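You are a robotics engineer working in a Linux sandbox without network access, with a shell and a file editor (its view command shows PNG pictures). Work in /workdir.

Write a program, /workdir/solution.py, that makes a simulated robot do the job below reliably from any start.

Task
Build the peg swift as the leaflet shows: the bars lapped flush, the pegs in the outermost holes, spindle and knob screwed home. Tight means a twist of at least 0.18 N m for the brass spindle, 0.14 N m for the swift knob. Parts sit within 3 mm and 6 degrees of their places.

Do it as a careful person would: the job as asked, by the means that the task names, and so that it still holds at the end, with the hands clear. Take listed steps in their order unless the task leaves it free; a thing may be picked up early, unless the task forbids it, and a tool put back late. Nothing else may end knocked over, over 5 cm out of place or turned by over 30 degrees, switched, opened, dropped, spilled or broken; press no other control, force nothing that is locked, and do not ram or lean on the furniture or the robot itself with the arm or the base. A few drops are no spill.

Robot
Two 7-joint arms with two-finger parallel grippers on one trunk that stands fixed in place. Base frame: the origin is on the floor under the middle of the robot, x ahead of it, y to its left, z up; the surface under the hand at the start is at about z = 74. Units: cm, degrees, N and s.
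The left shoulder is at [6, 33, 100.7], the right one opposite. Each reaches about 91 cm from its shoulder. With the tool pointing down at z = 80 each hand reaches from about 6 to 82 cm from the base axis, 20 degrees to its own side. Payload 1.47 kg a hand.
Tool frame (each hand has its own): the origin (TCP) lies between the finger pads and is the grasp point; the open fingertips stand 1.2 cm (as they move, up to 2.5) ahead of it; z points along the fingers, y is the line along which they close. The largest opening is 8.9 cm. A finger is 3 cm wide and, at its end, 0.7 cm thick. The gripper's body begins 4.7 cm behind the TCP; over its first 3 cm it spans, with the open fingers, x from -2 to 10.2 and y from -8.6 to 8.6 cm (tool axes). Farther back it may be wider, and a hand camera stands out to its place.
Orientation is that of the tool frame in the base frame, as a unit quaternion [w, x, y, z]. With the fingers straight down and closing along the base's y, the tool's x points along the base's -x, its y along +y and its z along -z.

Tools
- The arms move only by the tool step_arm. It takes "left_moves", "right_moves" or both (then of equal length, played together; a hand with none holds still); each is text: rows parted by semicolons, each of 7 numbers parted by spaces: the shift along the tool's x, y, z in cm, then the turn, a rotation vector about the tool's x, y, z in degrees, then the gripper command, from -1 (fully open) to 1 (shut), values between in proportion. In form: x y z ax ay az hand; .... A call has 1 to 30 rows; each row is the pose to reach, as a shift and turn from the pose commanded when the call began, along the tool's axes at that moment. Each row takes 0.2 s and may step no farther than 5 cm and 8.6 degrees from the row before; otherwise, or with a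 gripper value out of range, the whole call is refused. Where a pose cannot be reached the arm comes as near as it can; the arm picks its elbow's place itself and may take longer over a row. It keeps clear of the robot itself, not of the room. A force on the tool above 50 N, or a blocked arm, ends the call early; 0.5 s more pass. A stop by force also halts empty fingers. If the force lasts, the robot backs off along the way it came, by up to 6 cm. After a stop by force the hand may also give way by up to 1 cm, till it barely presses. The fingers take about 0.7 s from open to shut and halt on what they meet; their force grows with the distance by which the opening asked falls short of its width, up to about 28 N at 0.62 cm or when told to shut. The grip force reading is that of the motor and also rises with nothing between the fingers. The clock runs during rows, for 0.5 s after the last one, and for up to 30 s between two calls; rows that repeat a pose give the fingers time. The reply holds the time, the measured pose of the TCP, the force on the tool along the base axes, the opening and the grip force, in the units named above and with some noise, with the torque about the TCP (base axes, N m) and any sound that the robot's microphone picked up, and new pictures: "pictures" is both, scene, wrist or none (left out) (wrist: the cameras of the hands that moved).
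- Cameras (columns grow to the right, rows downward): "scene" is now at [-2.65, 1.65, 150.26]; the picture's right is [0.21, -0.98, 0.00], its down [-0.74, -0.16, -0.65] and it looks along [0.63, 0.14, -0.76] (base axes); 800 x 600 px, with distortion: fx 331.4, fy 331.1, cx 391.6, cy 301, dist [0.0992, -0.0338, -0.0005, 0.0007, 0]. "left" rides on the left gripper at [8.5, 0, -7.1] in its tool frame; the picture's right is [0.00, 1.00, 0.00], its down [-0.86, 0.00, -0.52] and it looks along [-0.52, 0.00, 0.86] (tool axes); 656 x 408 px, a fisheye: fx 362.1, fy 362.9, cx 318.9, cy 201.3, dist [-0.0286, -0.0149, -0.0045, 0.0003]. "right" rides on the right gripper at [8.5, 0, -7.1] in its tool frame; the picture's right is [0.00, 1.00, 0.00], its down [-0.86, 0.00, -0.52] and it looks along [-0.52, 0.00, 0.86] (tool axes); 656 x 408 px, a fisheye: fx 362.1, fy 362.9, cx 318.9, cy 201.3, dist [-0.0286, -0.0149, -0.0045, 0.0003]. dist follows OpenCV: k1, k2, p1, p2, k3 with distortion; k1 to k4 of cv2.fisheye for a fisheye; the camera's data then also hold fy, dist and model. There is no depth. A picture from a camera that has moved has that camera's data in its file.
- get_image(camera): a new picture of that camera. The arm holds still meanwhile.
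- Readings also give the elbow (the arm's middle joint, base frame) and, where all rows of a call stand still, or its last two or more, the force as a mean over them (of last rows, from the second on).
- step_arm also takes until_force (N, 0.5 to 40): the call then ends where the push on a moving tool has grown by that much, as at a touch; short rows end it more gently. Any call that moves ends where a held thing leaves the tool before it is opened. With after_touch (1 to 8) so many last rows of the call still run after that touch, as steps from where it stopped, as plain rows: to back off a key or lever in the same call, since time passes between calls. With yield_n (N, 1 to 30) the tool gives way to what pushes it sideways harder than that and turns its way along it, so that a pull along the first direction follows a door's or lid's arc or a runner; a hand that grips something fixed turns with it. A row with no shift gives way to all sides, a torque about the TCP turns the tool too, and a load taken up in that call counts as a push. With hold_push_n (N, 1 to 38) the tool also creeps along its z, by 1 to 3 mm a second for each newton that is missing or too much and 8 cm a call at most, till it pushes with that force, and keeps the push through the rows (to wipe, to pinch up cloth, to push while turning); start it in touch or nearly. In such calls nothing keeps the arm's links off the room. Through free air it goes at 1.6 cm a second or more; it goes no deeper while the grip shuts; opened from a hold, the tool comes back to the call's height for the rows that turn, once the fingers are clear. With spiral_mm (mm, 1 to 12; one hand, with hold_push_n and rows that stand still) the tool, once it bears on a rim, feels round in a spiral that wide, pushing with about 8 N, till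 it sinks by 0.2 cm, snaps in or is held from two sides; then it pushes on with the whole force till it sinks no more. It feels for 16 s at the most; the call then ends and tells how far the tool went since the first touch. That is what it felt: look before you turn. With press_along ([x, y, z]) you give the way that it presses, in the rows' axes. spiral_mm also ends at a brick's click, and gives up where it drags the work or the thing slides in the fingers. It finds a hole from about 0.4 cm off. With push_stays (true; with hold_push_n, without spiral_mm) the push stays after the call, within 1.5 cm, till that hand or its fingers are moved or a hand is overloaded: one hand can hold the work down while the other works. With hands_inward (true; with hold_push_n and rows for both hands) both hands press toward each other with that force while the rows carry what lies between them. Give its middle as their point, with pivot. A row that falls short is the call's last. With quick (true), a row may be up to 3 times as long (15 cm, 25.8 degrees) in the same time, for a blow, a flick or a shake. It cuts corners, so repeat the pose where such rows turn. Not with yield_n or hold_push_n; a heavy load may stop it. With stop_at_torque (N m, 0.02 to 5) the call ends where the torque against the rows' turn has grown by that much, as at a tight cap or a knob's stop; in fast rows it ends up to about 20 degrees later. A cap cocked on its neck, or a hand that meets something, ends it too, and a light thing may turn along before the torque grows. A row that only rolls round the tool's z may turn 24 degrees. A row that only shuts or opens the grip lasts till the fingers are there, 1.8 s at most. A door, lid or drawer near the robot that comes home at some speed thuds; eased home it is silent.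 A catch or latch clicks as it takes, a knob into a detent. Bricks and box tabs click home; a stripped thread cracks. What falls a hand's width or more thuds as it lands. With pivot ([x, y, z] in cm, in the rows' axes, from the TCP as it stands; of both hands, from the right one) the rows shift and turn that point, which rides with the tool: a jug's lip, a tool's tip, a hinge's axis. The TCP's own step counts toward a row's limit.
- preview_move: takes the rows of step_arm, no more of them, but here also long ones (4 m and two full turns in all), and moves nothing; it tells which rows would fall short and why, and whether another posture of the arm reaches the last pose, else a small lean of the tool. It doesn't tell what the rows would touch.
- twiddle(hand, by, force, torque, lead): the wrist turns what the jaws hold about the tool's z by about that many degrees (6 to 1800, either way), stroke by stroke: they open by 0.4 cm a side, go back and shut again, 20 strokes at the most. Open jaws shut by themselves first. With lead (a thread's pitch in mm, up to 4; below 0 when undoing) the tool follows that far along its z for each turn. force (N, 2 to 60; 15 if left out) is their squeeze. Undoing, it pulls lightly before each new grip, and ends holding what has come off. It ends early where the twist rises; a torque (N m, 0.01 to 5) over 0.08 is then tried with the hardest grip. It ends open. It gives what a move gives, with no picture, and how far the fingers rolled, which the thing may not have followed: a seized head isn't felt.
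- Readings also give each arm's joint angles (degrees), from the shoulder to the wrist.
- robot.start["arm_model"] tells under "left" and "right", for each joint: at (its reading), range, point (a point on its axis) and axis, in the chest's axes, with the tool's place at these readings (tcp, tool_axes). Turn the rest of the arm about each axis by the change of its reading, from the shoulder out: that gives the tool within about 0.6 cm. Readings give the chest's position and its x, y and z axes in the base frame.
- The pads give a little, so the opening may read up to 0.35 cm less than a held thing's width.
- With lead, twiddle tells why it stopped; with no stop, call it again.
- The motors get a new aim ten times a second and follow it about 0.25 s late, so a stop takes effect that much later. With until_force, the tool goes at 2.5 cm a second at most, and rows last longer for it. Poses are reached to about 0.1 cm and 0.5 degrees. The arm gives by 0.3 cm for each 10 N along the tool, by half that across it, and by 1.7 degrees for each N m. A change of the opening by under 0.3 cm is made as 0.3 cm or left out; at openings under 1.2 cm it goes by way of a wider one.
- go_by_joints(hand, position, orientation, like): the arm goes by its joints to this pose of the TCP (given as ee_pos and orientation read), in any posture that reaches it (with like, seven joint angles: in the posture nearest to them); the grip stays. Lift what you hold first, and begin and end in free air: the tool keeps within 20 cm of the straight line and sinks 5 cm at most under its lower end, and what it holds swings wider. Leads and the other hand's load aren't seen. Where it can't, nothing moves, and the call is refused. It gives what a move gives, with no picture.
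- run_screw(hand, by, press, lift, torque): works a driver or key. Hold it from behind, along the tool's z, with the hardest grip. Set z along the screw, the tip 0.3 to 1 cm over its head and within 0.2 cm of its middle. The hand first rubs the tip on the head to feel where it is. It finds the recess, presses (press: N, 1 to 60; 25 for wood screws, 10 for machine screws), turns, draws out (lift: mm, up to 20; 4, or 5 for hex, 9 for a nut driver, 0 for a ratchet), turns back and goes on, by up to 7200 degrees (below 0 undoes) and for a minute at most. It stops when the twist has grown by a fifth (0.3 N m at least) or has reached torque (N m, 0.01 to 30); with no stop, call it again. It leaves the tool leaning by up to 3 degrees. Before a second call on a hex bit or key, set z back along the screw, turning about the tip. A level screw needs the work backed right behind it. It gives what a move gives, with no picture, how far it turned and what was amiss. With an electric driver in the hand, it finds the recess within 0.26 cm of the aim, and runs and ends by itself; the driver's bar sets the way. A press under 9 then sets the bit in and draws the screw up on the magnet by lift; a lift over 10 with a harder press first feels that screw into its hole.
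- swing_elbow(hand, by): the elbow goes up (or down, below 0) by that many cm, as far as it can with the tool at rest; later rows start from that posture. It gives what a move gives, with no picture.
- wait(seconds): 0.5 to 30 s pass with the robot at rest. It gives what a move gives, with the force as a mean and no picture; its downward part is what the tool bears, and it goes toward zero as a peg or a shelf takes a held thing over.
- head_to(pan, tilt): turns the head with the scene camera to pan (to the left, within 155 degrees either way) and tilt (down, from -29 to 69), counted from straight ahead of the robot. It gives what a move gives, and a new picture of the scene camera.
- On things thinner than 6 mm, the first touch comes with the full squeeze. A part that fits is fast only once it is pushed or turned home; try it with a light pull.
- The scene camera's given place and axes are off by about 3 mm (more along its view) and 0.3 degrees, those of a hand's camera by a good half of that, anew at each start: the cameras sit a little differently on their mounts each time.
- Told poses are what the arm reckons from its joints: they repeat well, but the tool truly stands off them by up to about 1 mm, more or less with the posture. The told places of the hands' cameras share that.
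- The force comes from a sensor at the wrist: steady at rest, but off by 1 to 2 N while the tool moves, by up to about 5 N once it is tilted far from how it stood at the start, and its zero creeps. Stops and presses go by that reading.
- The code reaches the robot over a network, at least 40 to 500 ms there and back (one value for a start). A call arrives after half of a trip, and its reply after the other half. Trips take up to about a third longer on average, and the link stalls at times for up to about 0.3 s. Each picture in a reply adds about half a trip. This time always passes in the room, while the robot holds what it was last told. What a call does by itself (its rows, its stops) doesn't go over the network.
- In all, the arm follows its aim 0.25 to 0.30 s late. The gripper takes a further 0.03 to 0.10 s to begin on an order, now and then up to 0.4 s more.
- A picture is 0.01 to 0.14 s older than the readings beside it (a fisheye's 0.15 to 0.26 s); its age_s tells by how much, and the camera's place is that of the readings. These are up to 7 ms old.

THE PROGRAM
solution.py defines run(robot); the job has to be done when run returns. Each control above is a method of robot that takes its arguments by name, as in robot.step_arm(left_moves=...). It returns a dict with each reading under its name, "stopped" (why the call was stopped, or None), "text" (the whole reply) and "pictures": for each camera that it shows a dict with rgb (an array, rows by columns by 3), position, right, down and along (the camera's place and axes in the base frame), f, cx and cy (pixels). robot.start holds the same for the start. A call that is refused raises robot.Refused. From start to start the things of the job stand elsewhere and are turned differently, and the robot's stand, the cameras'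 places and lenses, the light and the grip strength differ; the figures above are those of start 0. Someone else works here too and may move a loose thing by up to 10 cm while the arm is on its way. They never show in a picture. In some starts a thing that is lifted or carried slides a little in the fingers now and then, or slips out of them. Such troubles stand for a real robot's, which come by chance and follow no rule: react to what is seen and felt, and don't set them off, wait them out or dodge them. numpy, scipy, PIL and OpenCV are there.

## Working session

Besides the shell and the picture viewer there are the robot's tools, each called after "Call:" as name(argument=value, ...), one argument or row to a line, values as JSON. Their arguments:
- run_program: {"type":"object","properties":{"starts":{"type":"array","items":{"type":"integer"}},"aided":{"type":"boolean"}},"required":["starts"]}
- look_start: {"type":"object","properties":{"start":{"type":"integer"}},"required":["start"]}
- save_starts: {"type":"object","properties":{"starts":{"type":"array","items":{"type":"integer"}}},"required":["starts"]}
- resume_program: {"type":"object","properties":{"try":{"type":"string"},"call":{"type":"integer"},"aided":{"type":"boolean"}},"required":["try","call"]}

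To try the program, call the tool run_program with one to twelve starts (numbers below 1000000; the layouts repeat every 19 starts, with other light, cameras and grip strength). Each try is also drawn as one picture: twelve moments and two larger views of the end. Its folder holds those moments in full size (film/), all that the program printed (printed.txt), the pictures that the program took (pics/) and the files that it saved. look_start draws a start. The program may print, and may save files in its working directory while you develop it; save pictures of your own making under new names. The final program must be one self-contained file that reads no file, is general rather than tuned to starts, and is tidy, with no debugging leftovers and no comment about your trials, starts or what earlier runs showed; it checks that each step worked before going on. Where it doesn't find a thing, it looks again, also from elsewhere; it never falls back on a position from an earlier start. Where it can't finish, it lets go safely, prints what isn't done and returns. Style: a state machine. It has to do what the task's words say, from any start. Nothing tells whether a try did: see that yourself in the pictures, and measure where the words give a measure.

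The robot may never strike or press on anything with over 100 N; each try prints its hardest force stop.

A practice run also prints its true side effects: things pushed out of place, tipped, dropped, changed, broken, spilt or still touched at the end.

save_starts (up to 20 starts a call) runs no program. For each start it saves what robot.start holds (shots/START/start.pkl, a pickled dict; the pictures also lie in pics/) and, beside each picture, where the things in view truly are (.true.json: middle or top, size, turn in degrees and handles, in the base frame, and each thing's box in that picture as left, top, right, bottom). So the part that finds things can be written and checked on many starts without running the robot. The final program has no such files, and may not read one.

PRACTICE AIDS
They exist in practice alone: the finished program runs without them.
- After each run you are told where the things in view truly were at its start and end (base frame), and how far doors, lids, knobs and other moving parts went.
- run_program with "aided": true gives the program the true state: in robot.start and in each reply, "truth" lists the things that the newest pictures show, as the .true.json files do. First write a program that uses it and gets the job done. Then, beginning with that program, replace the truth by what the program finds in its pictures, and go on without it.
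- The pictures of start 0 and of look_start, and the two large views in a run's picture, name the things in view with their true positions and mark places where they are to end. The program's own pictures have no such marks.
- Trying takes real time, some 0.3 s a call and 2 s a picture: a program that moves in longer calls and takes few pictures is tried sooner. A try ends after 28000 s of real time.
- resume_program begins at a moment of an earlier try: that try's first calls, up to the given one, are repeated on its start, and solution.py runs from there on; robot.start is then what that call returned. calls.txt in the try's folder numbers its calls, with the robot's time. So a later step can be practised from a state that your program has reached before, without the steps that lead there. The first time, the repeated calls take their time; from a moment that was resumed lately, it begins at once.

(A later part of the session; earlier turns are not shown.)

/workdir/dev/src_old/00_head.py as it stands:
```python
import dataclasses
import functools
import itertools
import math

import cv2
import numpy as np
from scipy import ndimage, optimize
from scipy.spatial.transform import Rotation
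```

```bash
        self.upper_foot = Thing("upper foot", UPPER_FOOT, 2.5, 0.0, 0.0)
        self.spindle = Thing("spindle", Spindle(), 5.75, 4.0, 3.65)
        self.washer = Thing("washer", Washer(), 9.6, 5.17, 5.17)
        self.lower_arm = Thing("lower arm", LOWER_ARM, 9.6, 6.2, 6.2)
        self.upper_arm = Thing("upper arm", UPPER_ARM, 9.6, 6.2, 6.2)
        self.knob = Thing("knob", Knob(), 9.7, 8.9, 8.27)
        self.pegs = [Thing(f"peg {number}", Peg(), 9.9, 8.6, 7.98) for number in range(1, 5)]
        self.rack = Thing("peg block", Rack())
        self.leaflet = Thing("leaflet", Leaflet())
        self.feet, self.arms = [self.lower_foot, self.upper_foot], [self.lower_arm, self.upper_arm]
        self.parts = [*self.feet, self.spindle, self.washer, *self.arms, self.knob]
        self.things = [*self.parts, *self.pegs, self.rack, self.leaflet]

    @property
    def site(self):
        """The pose of the swift's lower foot, planned or real."""
        return self.lower_foot.pose if self.lower_foot.built else self.planned_site

    def known(self, *left_out):
        return [thing for thing in self.things if thing.pose is not None and thing not in left_out]

    def missing(self):
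        return [thing for thing in self.things if thing.pose is None]

    def obstacles(self, *left_out):
        return np.concatenate([thing.points for thing in self.known(*left_out)])

    def depth_on_table(self, points):
        """How far points lie inside the table's edge."""
        return -(points[..., :2] @ self.table_edges[:, :2].T + self.table_edges[:, 2]).max(-1)

    def resting(self, shape, place, yaw):
        return Pose.level(at_height(place, self.table_z), yaw) @ shape.resting

    def move_swift(self, motion):
        for thing in self.things:
            if thing.built:
                thing.pose = motion @ thing.pose

    def turn_rotor(self, degrees):
        for thing in self.arms + self.pegs:
            if thing.built:
                thing.pose = thing.pose.turned(degrees, self.site.at)

    def free_holes(self):
        """The bearings of the outermost holes that have no peg yet."""
        taken = [bearing(peg.pose.at - self.site.at) for peg in self.pegs if peg.built]
        return [end for end in self.lower_arm.pose.yaw + np.arange(0, 360, 90)
                if all(abs(wrap(end - other)) > 45 for other in taken)]

    def hole(self, end):
        return at_height(self.site.at + PEG_RADIUS * heading(end), self.lower_arm.pose.at[2] + LOWER_ARM.top)

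    def survey(self, picture):
        """Finds all loose things anew in a picture of the whole table."""
        view = TopView(picture, self.table_z + 1.0)
        if self.table_edges is None:
            self.table_edges = spatial.ConvexHull(view.table_top()).equations
        spindle = self.spindle.pose
        for thing in self.things:
            if not thing.built:
                thing.pose = None
        if self.lower_foot.built:
            self.follow_swift(view)
        self.find_missing(view)
        if spindle and self.spindle.pose and flat_distance(spindle.at, self.spindle.pose.at) < 1.2:
            self.spindle.pose = spindle

    def follow_swift(self, view):
        """Notices if the begun swift has been pushed elsewhere."""
        old = self.site
        footprint = (crossed if self.upper_foot.built else oblong)(28.4, 4.6)
        score, place, yaw = view.match(view.like(FOOT_TINT), footprint, 17, old.yaw + np.arange(-42, 43, 2),
                                       view.near(old.at, 14))
        if score > self.LEAST_SCORE and (flat_distance(old.at[:2], place) > 2 or abs(yaw - old.yaw) > 6):
            self.move_swift(Pose.level(at_height(place, old.at[2]), yaw) @ old.inverse())

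    def find_missing(self, view):
        """Looks for the things whose place is not known, the large ones first."""
        for thing in self.known():
            view.cover(thing.points)
        on_table = self.depth_on_table(view.GRID) > 1.0
        for things, finder in (([self.leaflet], self.find_leaflet), ([self.rack], self.find_rack),
                               (self.pegs, self.find_pegs), (self.arms, self.find_bars), (self.feet, self.find_bars),
                               ([self.washer], self.find_disc), ([self.spindle], self.find_spindle),
                               ([self.knob], self.find_disc)):
            missing = [thing for thing in things if thing.pose is None]
            if missing:
                finder(view, missing, on_table)
            for thing in missing:
                if thing.pose is not None:
                    view.cover(thing.points)

    def find_leaflet(self, view, things, allowed):
        paper = view.like(Leaflet.tint, (0.3, 0.08, 0.1))
        score, place, yaw = view.match(paper, lambda x, y: np.where(x < 2, np.minimum(x + 1, 21 - np.abs(y)), -9), 24,
                                       np.arange(-45, 46, 1.5), allowed)
        if score > 0.5:
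            things[0].pose = self.resting(things[0].shape, place, yaw)

    def find_rack(self, view, things, allowed):
        wood = np.maximum(view.like(Rack.tint, (0.4, 0.14, 0.14)), 0.5 * view.like(Peg.tint, (0.3, 0.1, 0.1)))
        score, place, yaw = view.match(wood, oblong(17.6, 12.6), 13, np.arange(0, 180, 2), allowed)
        if score > self.LEAST_SCORE:
            things[0].pose = max((self.resting(things[0].shape, place, yaw + flip) for flip in (0, 180)),
                                 key=lambda pose: sum(view.peg_score(seat) for seat in pose.to_parent(Rack.seats)))

    def find_pegs(self, view, pegs, _allowed):
        if self.rack.pose is None:
            return
        taken = [peg.pose.at for peg in self.pegs if peg.pose is not None]
        seats = [(view.peg_score(seat), seat) for seat in self.rack.pose.to_parent(Rack.seats)
                 if all(flat_distance(seat, other) > 2 for other in taken)]
        for peg, (score, seat) in zip(pegs, sorted(seats, key=lambda entry: -entry[0])):
            if score > self.LEAST_SCORE:
                peg.pose = Pose(seat)

    def find_bars(self, view, bars, allowed):
        shape, found = bars[0].shape, []
        footprint, size = oblong(shape.length + 0.3, shape.width + 0.6), shape.length / 2 + 3
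        for _ in bars:
            wood = view.like(shape.tint)
            score, place, yaw = view.match(wood, footprint, size, np.arange(0, 180, 3), allowed)
            if score > self.LEAST_SCORE:
                _, place, yaw = view.match(wood, footprint, size, yaw + np.arange(-2, 2.1, 0.5), view.near(place, 2))
                found.append(self.resting(shape, place, yaw))
                view.cover(found[-1].to_parent(shape.skin))
        if len(found) == len(bars):
            for bar, pose in zip(bars, sorted(found, key=lambda pose: -view.notch_score(shape, pose))):
                bar.pose = pose

    def find_disc(self, view, things, allowed):
        shape = things[0].shape
        score, place, _ = view.match(view.like(shape.tint, (0.45, 0.1, 0.12)), disc(shape.width / 2), 4, (0,), allowed)
        if score > self.LEAST_SCORE:
            things[0].pose = self.resting(shape, view.on_level(place, self.table_z + shape.box[1, 2] / 2), 0)

    def find_spindle(self, view, things, allowed):
        shape = things[0].shape
        score, place, _ = view.match(view.like(shape.tint, (0.9, 0.16, 0.4)), disc(1.6), 4, (0,), allowed)
        if score > self.LEAST_SCORE:
            place = view.on_level(place, self.table_z + shape.resting.at[2])
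            things[0].pose = max((self.resting(shape, place, yaw) for yaw in range(0, 360, 4)), key=view.pin_score)
''')
def sub(path,*pairs):
    s=open(path).read()
    for a,b in pairs:
        assert s.count(a)==1,(path,a,s.count(a))
        s=s.replace(a,b)
    open(path,'w').write(s)
sub('/workdir/dev/src/35_survey.py',
('''    def like_at(self, points, tint, spread):
        return self.likeness(self.tints_at(self.picture.project(points)) - self.table_tint, tint, spread).mean()

''','''    def on_level(self, place, z):
        """Where the line of sight through a place of this view meets another level."""
        eye = self.picture.camera.at
        return eye + (at_height(place, self.z) - eye) * (z - eye[2]) / (self.z - eye[2])

'''),
('''        return steps[np.abs(xs[2:-2]) < 3.2].mean() - np.median(steps)
''','''        return steps[np.abs(xs[2:-2]) < 3.2].mean() - np.median(steps)

    def pin_score(self, pose):
        """How plainly the end of the steel pin shows if the spindle lies at this pose."""
        pin = pose.to_parent(lattice((0,), (-1, 0, 1), np.arange(3.9, 5.3, 0.25)))
        left, middle, right = self.tints_at(self.picture.project(pin)).sum(1).reshape(3, -1)
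        return (middle - np.maximum(left, right)).clip(0, 0.4).mean()

    def peg_score(self, seat):
        """How much the picture looks like a peg standing on a seat, from 0 to 1."""
        shafts = seat + lattice((-0.5, 0, 0.5), np.linspace(-0.7, 0.7, 5), np.linspace(4, 8.5, 10)).reshape(-1, 10, 3)
        tints = self.tints_at(self.picture.project(shafts)) - self.table_tint
        return self.likeness(tints, Peg.tint, (0.45, 0.12, 0.12)).mean(1).max()
'''))
sub('/workdir/dev/t_survey.py',('b.peg_score(v,p.pose.at)','v.peg_score(p.pose.at)'))
E
cat > dev/src/40_hand.py <<'E'


# ---------------------------------------------------------------- moving a hand

class Setback(Exception):
    """A step did not go as planned; the state machine looks again and retries."""


class Rig:
    """The robot with its latest readings."""

    def __init__(self, robot):
        self.robot = robot
        self.readings = dict(robot.start)

    def call(self, control, **arguments):
        try:
            reply = getattr(self.robot, control)(**arguments)
        except self.robot.Refused as refusal:
            raise Setback(f"the robot refused {control}: {refusal}") from refusal
        self.readings.update(reply)
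        return reply


class Hand:
    """One arm with its gripper and its camera."""

    PARKED = np.array([-47.0, -35.0, 0.0, 143.0, 0.0, 72.0, -98.0])
    WIDEST = 8.9

    def __init__(self, rig, name):
        self.rig, self.name = rig, name
        start = rig.robot.start
        self.chain = Chain(start["arm_model"][name], Pose(np.array(start["chest position"]), np.array(start["chest axes"]).T))
        self.mount = None
        self.asked_opening = self.WIDEST

    def reading(self, what):
        return np.array(self.rig.readings[f"{self.name}_{what}"], float)

    @property
    def pose(self):
        return Pose(self.reading("ee_pos"), Rotation.from_quat(np.roll(self.reading("orientation"), -1)).as_matrix())

    @property
    def joints(self):
        return self.reading("joint angles")

    @property
    def opening(self):
        return float(self.reading("grip_width"))

    @property
    def twist(self):
        return self.reading("moment")[2]

    def rows(self, poses, start):
        grip = 1 - 2 * self.asked_opening / self.WIDEST
        rows = [(*start.to_local(pose.at), *rotvec(start.axes.T @ pose.axes), grip) for pose in poses]
        return {f"{self.name}_moves": ";".join(" ".join(f"{value:.4f}" for value in row) for row in rows)}

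    def play(self, poses, **options):
        """Runs through poses, one a row. Returns why the robot stopped early, or None."""
        for first in range(0, len(poses), 30):
            start = poses[first - 1] if first else self.pose
            stopped = self.rig.call("step_arm", **self.rows(poses[first:first + 30], start), **options)["stopped"]
            if stopped:
                return stopped
        return None

    def follow(self, poses, **options):
        stopped = self.play(between(self.pose, poses[0]) + poses[1:], **options)
        if stopped or np.linalg.norm(self.pose.at - poses[-1].at) > 1.5:
            raise Setback(f"the {self.name} hand did not get through: {stopped or 'out of reach'}")

    def move(self, pose, step=3.0, **options):
        self.follow(between(self.pose, pose, step), **options)

    def servo(self, pose, point=np.zeros(3), tolerance=0.05):
        """Moves to a pose and corrects till a point of the tool frame stands where it should."""
        self.follow(between(self.pose, pose, 2.0, 5.0) + [pose])
        for _ in range(4):
            miss = pose.to_parent(point) - self.pose.to_parent(point)
            if np.linalg.norm(miss) < tolerance:
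                break
            self.play([self.pose.shifted(0.7 * miss)] * 2)

    def feel(self, shift, step=0.1):
        """Moves by a shift till the tool meets something. A stop counts only if a second try gets no farther."""
        goal = self.pose.shifted(shift)
        for attempt in range(5):
            before = self.pose.at
            stopped = self.play(between(self.pose, goal, step), until_force=3.0)
            if not stopped or (attempt and np.linalg.norm(self.pose.at - before) < 0.15):
                break
        return bool(stopped)

    def open_to(self, opening):
        self.asked_opening = opening
        self.play([self.pose])

    def holds(self, width):
        return self.asked_opening == 0 and -0.45 < self.opening - width < 0.45

    def roll(self, degrees, step, still=0, **options):
        """Turns about the tool's axis; above zero drives a screw in."""
        start, count = self.pose, math.ceil(abs(degrees) / step)
        poses = [start @ Pose.level(np.zeros(3), degrees * (row + 1) / count) for row in range(count)]
        return self.play(poses + poses[-1:] * still, **options)

    def room_to_roll(self, sense):
        return self.chain.limits[6, 1] - 20 - sense * self.chain.roll_sign * self.joints[6]

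    def swing_to(self, joints):
        """Goes by the joints, through free air."""
        if np.abs(joints - self.joints).max() > 4:
            pose = self.chain.forward(joints)[0]
            stopped = self.rig.call("go_by_joints", hand=self.name, position=pose.at.tolist(), like=joints.tolist(),
                                    orientation=np.roll(Rotation.from_matrix(pose.axes).as_quat(), 1).tolist())["stopped"]
            if stopped:
                raise Setback(f"the {self.name} hand did not get through: {stopped}")

    def rise(self, z):
        if self.pose.at[2] < z - 1:
            self.play(between(self.pose, self.pose.shifted(2.5 * UP)))
            self.move(self.chain.raised(self.pose, z))

    def look(self):
        """A picture from the hand at rest, with its own fingers masked out."""
        reply = self.rig.call("step_arm", **self.rows([self.pose], self.pose), pictures="wrist")
        picture = Picture(reply["pictures"][self.name])
        if self.mount is not None:
            picture.remount(self.mount)
        return picture.without([self.pose.to_parent(corners(box)) for box in finger_boxes(self.opening)])
E
cat > dev/src/50_plan.py <<'E'


# ---------------------------------------------------------------- planning

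PEGGING_BEARING = -110.0
FINGER_GAPS = (1.0, 0.55)


@dataclasses.dataclass
class Transfer:
    """A way to take a thing and carry it to where the hand looks at its goal."""

    hand: Hand
    grasp: Grasp
    opening: float
    goal: Pose = None
    route: list = None


class Planner:
    """Chooses the site, places to put things aside, grasps and routes."""

    def __init__(self, bench, hands):
        self.bench, self.hands = bench, hands

    @property
    def free_air(self):
        """The height above which the hands may swing about."""
        return self.bench.table_z + 25.0

    def is_clear(self, poses, opening, obstacles, margin, load=None):
        """Whether the hand, and a load given by its shape and its pose in the hand, keep a margin from obstacles."""
        fingers, body = finger_boxes(opening), np.concatenate([corners(box) for box in BODY_BOXES])
        for tool in poses:
            near = tool.to_local(obstacles[np.linalg.norm(obstacles - tool.at, axis=1) < 34])
            if (box_distance(near, fingers) < margin or box_distance(near, BODY_BOXES) < margin + 0.4
                    or tool.to_parent(body)[:, 2].min() < self.bench.table_z + 0.8
                    or load and box_distance(load[1].to_local(near), load[0].box[None]) < margin):
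                return False
        return True

    # -- the site

    def room(self, thing, points, site):
        """How far points of a loose thing lie from the space that the swift needs before that thing is built in."""
        bench = self.bench
        x, y, z = np.moveaxis(site.to_local(points), -1, 0)
        from_feet = -crossed(LOWER_FOOT.length, LOWER_FOOT.width)(x, y)
        from_rotor = np.hypot(x, y) - ROTOR_RADIUS
        if thing in (bench.upper_arm, bench.knob):
            return from_rotor.min(-1) - 1.5
        return np.where(z > 5, from_rotor - 0.5, from_feet - 1.5).min(-1)

    def in_the_way(self, site, slack):
        return [thing for thing in self.bench.parts[1:]
                if thing.pose and not thing.built and self.room(thing, thing.points, site) < slack]

    def choose_site(self):
        """The pose for the lower foot, in reach of both hands, for which the fewest parts have to give way."""
        bench, options = self.bench, []
        for place in lattice(np.arange(46, 72, 1.5), np.arange(-16, 26, 1.5), (bench.table_z,)):
            stretch = max(flat_distance(place, hand.chain.shoulder) for hand in self.hands)
            for yaw in range(0, 90, 15) if stretch < 68 else ():
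                site = Pose.level(place, yaw)
                ends = np.concatenate([site.turned(quarter).to_parent(corners(LOWER_FOOT.box)) for quarter in (0, 90)])
                spare = min(bench.depth_on_table(ends).min() - 1.5,
                            *(self.room(thing, thing.points, site) - 1 for thing in bench.known(*bench.parts)))
                if spare > 0:
                    cost = len(self.in_the_way(site, 1.0)) + 0.06 * max(stretch - 61, 0) + 0.1 * max(3 - spare, 0)
                    options.append((cost, site))
        if not options:
            raise Setback("there is no room for the swift")
        return min(options, key=lambda option: option[0])[1]

    def goals(self, thing):
        """The poses, alike by symmetry, in which a thing may come to rest on the swift."""
        bench = self.bench
        place, yaws = at_height(bench.site.at, bench.table_z + thing.rest), np.arange(0, 360, 20)
        if thing in bench.pegs:
            end = min(bench.free_holes(), key=lambda hole: abs(wrap(hole - PEGGING_BEARING)))
            place = bench.hole(end) + (thing.rest - thing.seat) * UP
        elif thing in bench.feet:
            yaws = bench.site.yaw + 90 * bench.feet.index(thing) + np.array([0, 180])
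        elif thing in bench.arms:
            lower = bench.lower_arm.pose.yaw if bench.lower_arm.built else self.first_rotor_yaw()
            yaws = lower + 90 * bench.arms.index(thing) + np.array([0, 180])
        return [Pose.level(place, yaw) for yaw in yaws]

    def first_rotor_yaw(self):
        """The lower arm's yaw from which three quarter turns for the pegs leave least to turn at the end."""
        return min((PEGGING_BEARING, PEGGING_BEARING + 90), key=lambda yaw: self.left_to_turn(yaw - 270))

    def left_to_turn(self, yaw):
        """The clockwise turn that brings the lower arm from a yaw to where the leaflet shows it."""
        return (yaw - self.bench.site.yaw - 45 + 2.5) % 180 - 2.5

    def suits(self, thing, hand, tool):
        """Whether a hand can do the rest of a step from this pose on the swift."""
        if thing is self.bench.knob:
            joints = hand.chain.posture(tool)
            return joints is not None and hand.chain.roll_sign * joints[6] < 0
        if thing in self.bench.pegs:
            return abs(wrap(tool.yaw - PEGGING_BEARING)) < 75
        return True

    # -- grasps and routes

    def way_down(self, hand, pose):
        """The joints in free air over a pose and the poses down to it, or None."""
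        top = hand.chain.raised(pose, self.free_air)
        joints = hand.chain.posture(top)
        return None if joints is None else (joints, between(top, pose))

    @staticmethod
    def hover(hand, tool):
        """Where the hand looks at a thing before it takes it."""
        return hand.chain.raised(tool, tool.at[2] + 8.0)

    def takes(self, thing, obstacles, any_way, hands):
        """The ways to take a thing, the best first, each with the arm's joints at the grasp."""
        grasps, options = thing.shape.grasps(thing.pose, self.bench.table_z, any_way), []
        for hand, grasp in itertools.product(hands, grasps):
            tool = thing.pose @ grasp.tool
            spare = hand.chain.spare_reach(tool.shifted(2.5 * UP))
            if spare > 1.0:
                facing = abs(wrap(tool.yaw - bearing(hand.chain.shoulder - tool.at)))
                options += [(grasp.cost + 1.5 * narrow + facing / 120 + 0.2 * max(5 - spare, 0)
                             + flat_distance(tool.at, hand.chain.shoulder) / 30, Transfer(hand, grasp, thing.shape.width + 2 * gap))
                            for narrow, gap in enumerate(FINGER_GAPS)]
        for _, transfer in sorted(options, key=lambda option: option[0]):
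            hand, tool = transfer.hand, thing.pose @ transfer.grasp.tool
            hover, above = self.hover(hand, tool), tool.shifted(2.5 * UP)
            last = between(hover, above) + between(above, tool)
            if self.is_clear(last[::-1], transfer.opening, obstacles, 0.4):
                way = self.way_down(hand, hover)
                if way and self.is_clear(way[1], transfer.opening, obstacles, 1.0):
                    joints = hand.chain.follow(way[1] + last, way[0])
                    if joints is not None:
                        yield transfer, joints

    def route(self, hand, joints, start, stops, load, obstacles):
        """The poses that carry a load from the start to the first of the stops; the arm must reach the others too."""
        chain, lifted = hand.chain, start.shifted(2.5 * UP)
        onward = [pose for pair in itertools.pairwise(stops) for pose in between(*pair)]
        for winding in (0, 1, -1):
            if abs(wrap(stops[0].yaw - start.yaw) + 360 * winding) > 300:
                continue
            for lift in (6.0, 11.0, 16.0):
                z = max(start.at[2] + lift, stops[0].at[2])
                first, last = chain.raised(start, z), chain.raised(stops[0], z)
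                poses = between(lifted, first) + between(first, last, winding=winding) + between(last, stops[0])
                if lift == 6.0 and chain.follow([lifted] + poses + onward, joints) is None:
                    break
                if self.is_clear(poses, load[0].width, obstacles, 1.0, load):
                    if chain.follow([lifted] + poses + onward, joints) is not None:
                        return [lifted] + poses
                    break
        return None

    @staticmethod
    def viewpoint(hand, thing, place):
        """Where the hand looks at its load and the swift, given its pose with the load in place."""
        ahead, aside, up = thing.shape.view
        left = heading(place.yaw + 90)
        return place.shifted(ahead * heading(place.yaw) + math.copysign(aside, left @ (hand.chain.shoulder - place.at)) * left
                             + (thing.entry - thing.rest + up) * UP)

    def complete(self, thing, transfer, joints, goals, obstacles, aside):
        """The transfer with a goal and a route, or None. aside: the goals are places on the bare table."""
        hand, held = transfer.hand, transfer.grasp.held
        start = thing.pose @ transfer.grasp.tool
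        places = [(goal @ held.inverse(), goal) for goal in goals]
        tried = 0
        for place, goal in sorted(places, key=lambda entry: abs(wrap(entry[0].yaw - bearing(hand.chain.shoulder - entry[0].at)))
                                  + 0.3 * abs(wrap(entry[0].yaw - start.yaw))):
            over = place.shifted((1.5 if aside else thing.entry - thing.rest) * UP)
            stops = [place.shifted(4 * UP) if aside else self.viewpoint(hand, thing, place), over, place]
            if (min(map(hand.chain.spare_reach, stops)) > 1.0 and (aside or self.suits(thing, hand, place))
                    and self.is_clear(stops[1:], thing.shape.width + 2 * FINGER_GAPS[1], obstacles, 0.1)):
                route = self.route(hand, joints, start, stops, (thing.shape, held), obstacles)
                if route:
                    return dataclasses.replace(transfer, goal=goal, route=route)
                tried += 1
                if tried == 10:
                    break
        return None

    def to_swift(self, thing, hands=None, ignored=()):
        """A transfer that builds a thing in, or None."""
        obstacles, goals = self.bench.obstacles(thing, *ignored), self.goals(thing)
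        for transfer, joints in itertools.islice(self.takes(thing, obstacles, False, hands or self.hands), 10):
            transfer = self.complete(thing, transfer, joints, goals, obstacles, aside=False)
            if transfer:
                return transfer
        return None

    def free_places(self, thing):
        """Resting poses clear of the swift and of all else, the handiest first and no two nearly alike."""
        bench, shape, options = self.bench, thing.shape, []
        others = spatial.KDTree(bench.obstacles(thing)[:, :2])
        places = lattice(np.arange(42, 82, 2.0), np.arange(-58, 66, 2.0), (0,))
        stretch = np.min([flat_distance(places, hand.chain.shoulder) for hand in self.hands], 0)
        for turned in (0,) if thing in (bench.washer, bench.knob) else range(-165, 181, 15):
            pose = bench.resting(shape, (0, 0), thing.pose.yaw + turned)
            points = places[:, None] + pose.to_parent(shape.skin[::len(shape.skin) // 20 | 1])
            gaps = others.query(points[..., :2], distance_upper_bound=8)[0].min(1).clip(max=7)
            free = (gaps > 3.5) & (bench.depth_on_table(points).min(1) > 2) & (self.room(thing, points, bench.site) > 2.5)
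            costs = flat_distance(places, thing.pose.at) + abs(turned) / 8 + 3 * (stretch - 60).clip(0) - 2 * gaps
            options += [(cost, pose.shifted(place)) for cost, place in zip(costs[free], places[free])]
        offered = []
        for _, pose in sorted(options, key=lambda option: option[0]):
            if all(flat_distance(pose.at, other.at) + abs(wrap(pose.yaw - other.yaw)) / 4 > 7 for other in offered):
                offered.append(pose)
                yield pose

    def aside(self, thing):
        """A transfer to a free place from which the thing can be built in, or None."""
        obstacles, old = self.bench.obstacles(thing), thing.pose
        takes = list(itertools.islice(self.takes(thing, obstacles, True, self.hands), 8))
        ignored = self.in_the_way(self.bench.site, 1.0) + [bar for bar in self.bench.feet[:1] if not bar.built]
        for pose in itertools.islice(self.free_places(thing), 40 if takes else 0):
            try:
                thing.pose = pose
                handy = self.to_swift(thing, ignored=ignored)
            finally:
                thing.pose = old
            goals = [pose.turned(yaw) for yaw in range(0, 360, 30)] if thing in (self.bench.washer, self.bench.knob) else [pose]
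            for transfer, joints in takes if handy else ():
                transfer = self.complete(thing, transfer, joints, goals, obstacles, aside=True)
                if transfer:
                    return transfer
        return None
E
python dev/t_survey.py | cut -c1-100
cat > dev/t_plan.py <<'E'
exec(open('/workdir/dev/env.py').read())
B=pickle.load(open('/workdir/dev/benches.pkl','rb'))
def mk(i):
    b=Bench(74.0); b.table_edges=B[i][1]
    for t,p in zip(b.things,B[i][0]): t.pose=Pose(*p)
    rig=Rig(types.SimpleNamespace(start=startof(i))); return b,Planner(b,[Hand(rig,'left'),Hand(rig,'right')])
def tilt(p): return math.degrees(math.acos(min(1,-p.axes[2,2])))
def desc(th,t):
    g=th.pose@t.grasp.tool; e=t.goal@t.grasp.held.inverse()
    return '%s:%s y%.0f t%.0f o%.1f>(%.0f,%.0f) y%.0f n%d'%(th.name,t.hand.name[0],wrap(g.yaw),tilt(g),t.opening-th.shape.width,*t.goal.at[:2],wrap(e.yaw),len(t.route))
def plot(im,b,col):
    f=lambda p:np.stack([(90-p[...,1])*3.6,(112-p[...,0])*3.6],-1)
    for t in b.known(): cv2.polylines(im,[cv2.convexHull(f(t.points).astype(np.int32))],True,col,1)
    for e in b.table_edges[:0]: pass
    return f
def sim(i,perturb=None,verbose=True):
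    b,P=mk(i); t0=time.time(); log=[]; im=np.full((290,600,3),255,np.uint8); ok=True; slow=0
    if perturb: perturb(b)
    f=plot(im,b,(170,170,170))
    im[::2,::2][np.abs(b.depth_on_table(np.stack(np.meshgrid(112-np.arange(0,290,2)/3.6,90-np.arange(0,600,2)/3.6,indexing='ij'),-1)))<.3]=0
    def shift(th):
        t=P.aside(th)
        if t is None: return False
        log.append('  SHIFT '+desc(th,t)); th.pose=t.goal; return True
    for th in b.parts+b.pegs:
        for k in range(12):
            t1=time.time()
            if not b.lower_foot.built: b.planned_site=P.choose_site()
            way=P.in_the_way(b.site,0.0 if b.lower_foot.built else 1.0)
            if way:
                if any(shift(w) for w in way): slow=max(slow,time.time()-t1); continue
                log.append('STUCK '+str([w.name for w in way])); ok=False; break
            if th is b.lower_foot: plot(im,b,(0,0,255))
            if th in b.pegs:
                d=min((h-PEGGING_BEARING+30)%360-30 for h in b.free_holes()); b.turn_rotor(-d)
                for th2 in sorted([p for p in b.pegs if not p.built],key=lambda p:flat_distance(p.pose.at,P.hands[1].chain.shoulder)):
                    t=P.to_swift(th2,P.hands[1:])
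                    if t: th.pose,th2.pose=th2.pose,th.pose; break
            else: t=P.to_swift(th)
            slow=max(slow,time.time()-t1)
            if t:
                log.append('  '+desc(th,t)); th.pose=t.goal.shifted((th.seat-th.rest)*UP); th.built=True; break
            if th in b.pegs or not shift(th): log.append('NOPLAN '+th.name); ok=False; break
        else: ok=False; log.append('LOOP')
        if not ok: break
    plot(im,b,(255,0,0)); cv2.circle(im,tuple(f(b.site.at).astype(int).tolist()),int(21.2*3.6),(0,160,0))
    print(i,'ok' if ok else 'FAIL '+log[-1],'site',b.site.at[:2],round(b.site.yaw),'shifts',[l.split(':')[0][8:] for l in log if 'SHIFT' in l],'%.0fs max %.0f'%(time.time()-t0,slow),flush=True)
    if verbose: print('\n'.join(log))
    return im
if __name__=='__main__':
    ids=[int(a) for a in sys.argv[1:]] or range(19)
    mont([sim(i,verbose=len(ids)<4) for i in ids],3,'/tmp/a.png',list(ids))
E
python dev/t_plan.py 0 8
```

```text
0 5.1s [] [0.92 0.78 0.82 0.83 0.81 0.81 0.89 0.89 0.81 0.81 0.93 0.89 0.78] notch [0.09 0.   0.11 0
1 4.8s [] [0.93 0.8  0.84 0.87 0.83 0.84 0.89 0.9  0.87 0.87 0.93 0.88 0.81] notch [0.05 0.   0.08 0
2 4.7s [] [0.94 0.77 0.9  0.9  0.82 0.83 0.88 0.88 0.87 0.87 0.95 0.78 0.82] notch [0.06 0.   0.07 0
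3 4.7s [] [0.97 0.77 0.87 0.87 0.82 0.82 0.85 0.86 0.79 0.79 0.95 0.86 0.82] notch [0.06 0.   0.07 0
4 4.7s [] [0.97 0.77 0.83 0.86 0.8  0.8  0.92 0.93 0.8  0.81 0.92 0.91 0.83] notch [0.07 0.01 0.1  0
5 4.9s [] [0.95 0.81 0.81 0.81 0.81 0.82 0.9  0.91 0.89 0.89 0.94 0.82 0.81] notch [0.1  0.   0.11 0
6 4.8s [] [0.96 0.78 0.85 0.85 0.82 0.82 0.91 0.92 0.88 0.89 0.93 0.84 0.81] notch [0.14 0.   0.1  0
7 4.7s [] [0.95 0.79 0.86 0.9  0.79 0.79 0.77 0.77 0.75 0.75 0.92 0.87 0.81] notch [0.06 0.   0.08 0
8 4.9s [] [0.94 0.74 0.83 0.84 0.79 0.8  0.9  0.9  0.74 0.74 0.92 0.9  0.8 ] notch [0.08 0.   0.11 0
9 4.7s [] [0.96 0.76 0.88 0.9  0.82 0.82 0.9  0.9  0.82 0.82 0.91 0.71 0.86] notch [0.08 0.   0.08 0
10 4.8s [] [0.95 0.78 0.85 0.85 0.82 0.82 0.93 0.93 0.9  0.9  0.95 0.9  0.81] notch [ 0.05 -0.    0.
11 4.8s [] [0.96 0.77 0.9  0.9  0.82 0.82 0.94 0.94 0.89 0.89 0.94 0.8  0.79] notch [0.1  0.   0.08 
12 4.8s [] [0.93 0.74 0.88 0.88 0.81 0.82 0.93 0.94 0.87 0.88 0.92 0.78 0.81] notch [0.08 0.   0.1  
13 4.8s [] [0.94 0.78 0.91 0.91 0.8  0.81 0.9  0.9  0.79 0.79 0.9  0.88 0.74] notch [0.07 0.   0.1  
14 4.8s [] [0.95 0.78 0.85 0.86 0.81 0.83 0.89 0.9  0.8  0.8  0.94 0.82 0.82] notch [0.06 0.   0.08 
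15 4.8s [] [0.96 0.8  0.87 0.9  0.84 0.84 0.89 0.89 0.74 0.74 0.69 0.83 0.79] notch [0.07 0.   0.08 
16 4.8s [] [0.95 0.75 0.89 0.9  0.79 0.79 0.93 0.93 0.74 0.74 0.92 0.85 0.82] notch [ 0.07 -0.    0.
17 4.9s [] [0.95 0.79 0.83 0.84 0.8  0.8  0.89 0.89 0.82 0.82 0.92 0.82 0.82] notch [0.09 0.   0.09 
18 4.9s [] [0.94 0.79 0.82 0.83 0.81 0.81 0.92 0.93 0.81 0.81 0.92 0.83 0.75] notch [0.08 0.01 0.08 
0 FAIL NOPLAN spindle site [59.5  8. ] 15 shifts ['washer', 'upper arm'] 5s max 1
  SHIFT washer:l y160 t0 o2.0>(54,-2) y160 n7
  SHIFT upper arm:l y-90 t0 o2.0>(56,58) y-90 n12
  lower foot:l y-128 t0 o2.0>(60,8) y-165 n10
  upper foot:l y-92 t0 o2.0>(60,8) y105 n28
NOPLAN spindle
8 FAIL NOPLAN spindle site [55.  -2.5] 45 shifts ['upper arm'] 6s max 1
  SHIFT upper arm:l y-90 t0 o2.0>(56,44) y-90 n7
  lower foot:l y-176 t0 o2.0>(55,-2) y-135 n10
  upper foot:l y-88 t0 o2.0>(55,-2) y135 n24
NOPLAN spindle
```

```bash
cd /workdir && ls dev dev/src && wc -l dev/src/* && cat dev/src/00_head.py dev/src/10_geom.py
```

```text
dev:
benches.pkl
cam.py
devlog.py
env.py
exp1.py
lg.py
lib0.py
m1.py
sh.py
src
src_old
t_plan.py
t_survey.py

dev/src:
00_head.py
10_geom.py
20_picture.py
25_fit.py
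30_parts.py
35_survey.py
40_hand.py
50_plan.py
   19 dev/src/00_head.py
  211 dev/src/10_geom.py
   62 dev/src/20_picture.py
  142 dev/src/25_fit.py
  199 dev/src/30_parts.py
  264 dev/src/35_survey.py
  134 dev/src/40_hand.py
  232 dev/src/50_plan.py
 1263 total
"""Builds the peg swift.

A state machine works through the leaflet's steps. Before each step the scene camera surveys the table; the
hand cameras then fit the parts' outlines to a fraction of a millimetre. Every step is checked by touch and by
sight, and a step that fails is tried again from a new survey. Units: cm, degrees, N, N m.
"""

import copy
import dataclasses
import enum
import functools
import itertools
import math
import typing

import cv2
import numpy as np
from scipy import optimize, spatial
from scipy.spatial.transform import Rotation


# ---------------------------------------------------------------- geometry

AHEAD, LEFT, UP = np.eye(3)
TOOL_DOWN = np.diag([-1.0, 1.0, -1.0])


def turn(axis, degrees):
    """Rotation matrix about a unit axis."""
    x, y, z = axis
    cross = np.array([[0, -z, y], [z, 0, -x], [-y, x, 0]])
    angle = math.radians(degrees)
    return np.eye(3) + math.sin(angle) * cross + (1 - math.cos(angle)) * cross @ cross


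def rotvec(matrix):
    return Rotation.from_matrix(matrix).as_rotvec(degrees=True)


def from_rotvec(vector):
    return Rotation.from_rotvec(vector, degrees=True).as_matrix()


def tool_axes(yaw, tilt=0.0):
    """Axes of a tool whose camera looks toward the heading yaw; a tilt swings the fingers that way."""
    return turn(UP, yaw) @ turn(LEFT, -tilt) @ TOOL_DOWN


def heading(degrees):
    return np.array([math.cos(math.radians(degrees)), math.sin(math.radians(degrees)), 0.0])


def bearing(vector):
    return math.degrees(math.atan2(vector[1], vector[0]))


def wrap(angle, period=360.0):
    return (angle + period / 2) % period - period / 2


def unit(vector):
    return vector / np.linalg.norm(vector, axis=-1, keepdims=True)


def at_height(point, z):
    return np.array([point[0], point[1], z], float)


def flat_distance(a, b):
    return np.linalg.norm((np.asarray(a) - b)[..., :2], axis=-1)


def lattice(xs, ys, zs):
    """All combinations of the given coordinates."""
    return np.stack(np.meshgrid(xs, ys, zs, indexing="ij"), -1).reshape(-1, 3).astype(float)


def spaced(low, high, spacing):
    return np.linspace(low, high, math.ceil((high - low) / spacing) + 1)


class Pose(typing.NamedTuple):
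    """An origin and three axes (the columns) in some parent frame."""

    at: np.ndarray
    axes: np.ndarray = np.eye(3)

    @classmethod
    def level(cls, at, yaw):
        return cls(np.array(at, float), turn(UP, yaw))

    @property
    def yaw(self):
        return bearing(self.axes[:, 1]) - 90

    def __matmul__(self, other):
        return Pose(self.to_parent(other.at), self.axes @ other.axes)

    def inverse(self):
        return Pose(-self.at @ self.axes, self.axes.T)

    def to_parent(self, points):
        return points @ self.axes.T + self.at

    def to_local(self, points):
        return (points - self.at) @ self.axes

    def shifted(self, shift):
        return Pose(self.at + shift, self.axes)

    def rotated(self, rotation, centre):
        return Pose(centre + rotation @ (self.at - centre), rotation @ self.axes)

    def turned(self, degrees, centre=None):
        """Turned about the vertical through the centre, by default its own origin."""
        return self.rotated(turn(UP, degrees), self.at if centre is None else centre)


def between(start, end, step=3.0, swing=7.0, winding=0):
    """Poses from start (left out) to end, at most step cm and swing degrees apart.

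    winding adds whole turns about the vertical.
    """
    yaw = wrap(end.yaw - start.yaw) + 360 * winding
    lean = rotvec(turn(UP, -yaw) @ end.axes @ start.axes.T)
    count = math.ceil(max(np.linalg.norm(end.at - start.at) / step, np.linalg.norm(lean + yaw * UP) / swing, 1))
    return [Pose(start.at + share * (end.at - start.at), turn(UP, share * yaw) @ from_rotvec(share * lean) @ start.axes)
            for share in np.arange(1, count + 1) / count]


def box_distance(points, boxes):
    """The least distance from any of the points to any of the boxes, each given by two opposite corners."""
    if not len(points):
        return math.inf
    gaps = np.maximum(np.maximum(boxes[:, 0] - points[:, None], points[:, None] - boxes[:, 1]), 0)
    return math.sqrt((gaps * gaps).sum(2).min())


def corners(box):
    return lattice(*np.transpose(box))


# ---------------------------------------------------------------- the robot's build

def fingertip(opening):
    """How far the fingertips stand ahead of the TCP; they swing forward as they shut."""
    return math.sqrt(5.5 ** 2 - ((opening - 1.7) / 2) ** 2) - 3.0


def finger_boxes(opening):
    """Boxes round the fingers and their links, in the tool frame."""
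    tip, half = fingertip(opening), opening / 2
    return np.array([np.sort([(-1.55, side * half, tip - back), (1.55, side * (half + thick), tip - front)], 0)
                     for thick, front, back in ((0.8, 0, 2.5), (1.5, 2.0, 5), (2.4, 4.0, 7)) for side in (1, -1)])


BODY_BOXES = np.array([[(-2.0, -8.6, -7.7), (10.6, 8.6, -4.7)],
                       [(-4.5, -8.6, -15.0), (11.0, 8.6, -7.7)],
                       [(-6.5, -6.5, -30.0), (6.5, 6.5, -15.0)]])


class Chain:
    """Kinematics of one arm, from the robot's own arm model."""

    def __init__(self, model, chest):
        self.rest = np.array(model["at"], float)
        self.limits = np.array(model["range"], float)
        self.points = chest.to_parent(np.array(model["point"], float))
        self.axes = unit(np.array(model["axis"], float) @ chest.axes.T)
        self.tool = chest @ Pose(np.array(model["tcp"], float), np.array(model["tool_axes"], float).T)
        self.shoulder, elbow, wrist = self.points[[0, 3, 4]]
        self.span = np.linalg.norm(elbow - self.shoulder) + np.linalg.norm(wrist - elbow)
        self.wrist = self.tool.to_local(wrist)
        self.roll_sign = np.sign(self.axes[6] @ self.tool.axes[:, 2])

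    def forward(self, joints):
        """The tool's pose, a point on each joint's axis, and those axes."""
        spin, shift = np.eye(3), np.zeros(3)
        points, axes = np.empty((7, 3)), np.empty((7, 3))
        for i in range(7):
            points[i] = spin @ self.points[i] + shift
            axes[i] = spin @ self.axes[i]
            spin = spin @ turn(self.axes[i], joints[i] - self.rest[i])
            shift = points[i] - spin @ self.points[i]
        return Pose(shift, spin) @ self.tool, points, axes

    def solve(self, pose, seed):
        """The joints nearest to the seed that reach a pose well inside their limits, or None."""
        joints = np.array(seed, float)
        for _ in range(15):
            tool, points, axes = self.forward(joints)
            twist = pose.axes @ tool.axes.T
            miss = np.r_[pose.at - tool.at, 10 * (twist - twist.T)[(2, 0, 1), (1, 2, 0)]]
            if np.abs(miss).max() < 0.1:
                at_ease = ((joints > self.limits[:, 0] + 8).all() and (joints < self.limits[:, 1] - 8).all()
                           and np.linalg.norm(points[4] - self.shoulder) < self.span - 0.7
                           and points[3, 2] > self.shoulder[2] + 2)
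                return joints if at_ease else None
            jacobian = np.vstack([np.cross(axes, tool.at - points).T, 20 * axes.T])
            step = np.degrees(jacobian.T @ np.linalg.solve(jacobian @ jacobian.T + 0.3 * np.eye(6), miss))
            joints += step * min(1.0, 20 / np.abs(step).max())
        return None

    def spare_reach(self, pose):
        """About how much farther the wrist could be from the shoulder than at this pose."""
        x, y, z = pose.to_local(self.shoulder)
        return self.span - math.hypot(math.hypot(x, y) - math.hypot(*self.wrist[:2]), z - self.wrist[2])

    def raised(self, pose, z):
        """The pose lifted to at least a height, and drawn toward the shoulder as far as the reach demands."""
        pose = Pose(at_height(pose.at, max(z, pose.at[2])), pose.axes)
        return pose.shifted(max(0.0, 2.0 - self.spare_reach(pose)) * heading(bearing(self.shoulder - pose.at)))

    def posture(self, pose):
        """The elbow-up joints for a pose, or None."""
        if self.spare_reach(pose) < 0:
            return None
        outward = bearing(pose.to_parent(self.wrist[2] * UP) - self.shoulder)
        seed = np.array([outward * self.axes[0, 2], 25, 0, 95, 0, 60, 0])
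        seed[6] = self.roll_sign * wrap(self.forward(seed)[0].yaw - pose.yaw)
        return self.solve(pose, seed)

    def follow(self, poses, joints):
        """The joints in which the arm ends a run through the poses, or None if it can't follow them."""
        for pose in poses:
            reached = self.solve(pose, joints)
            if reached is None or np.abs(reached - joints).max() > 25:
                return None
            joints = reached
        return joints
```

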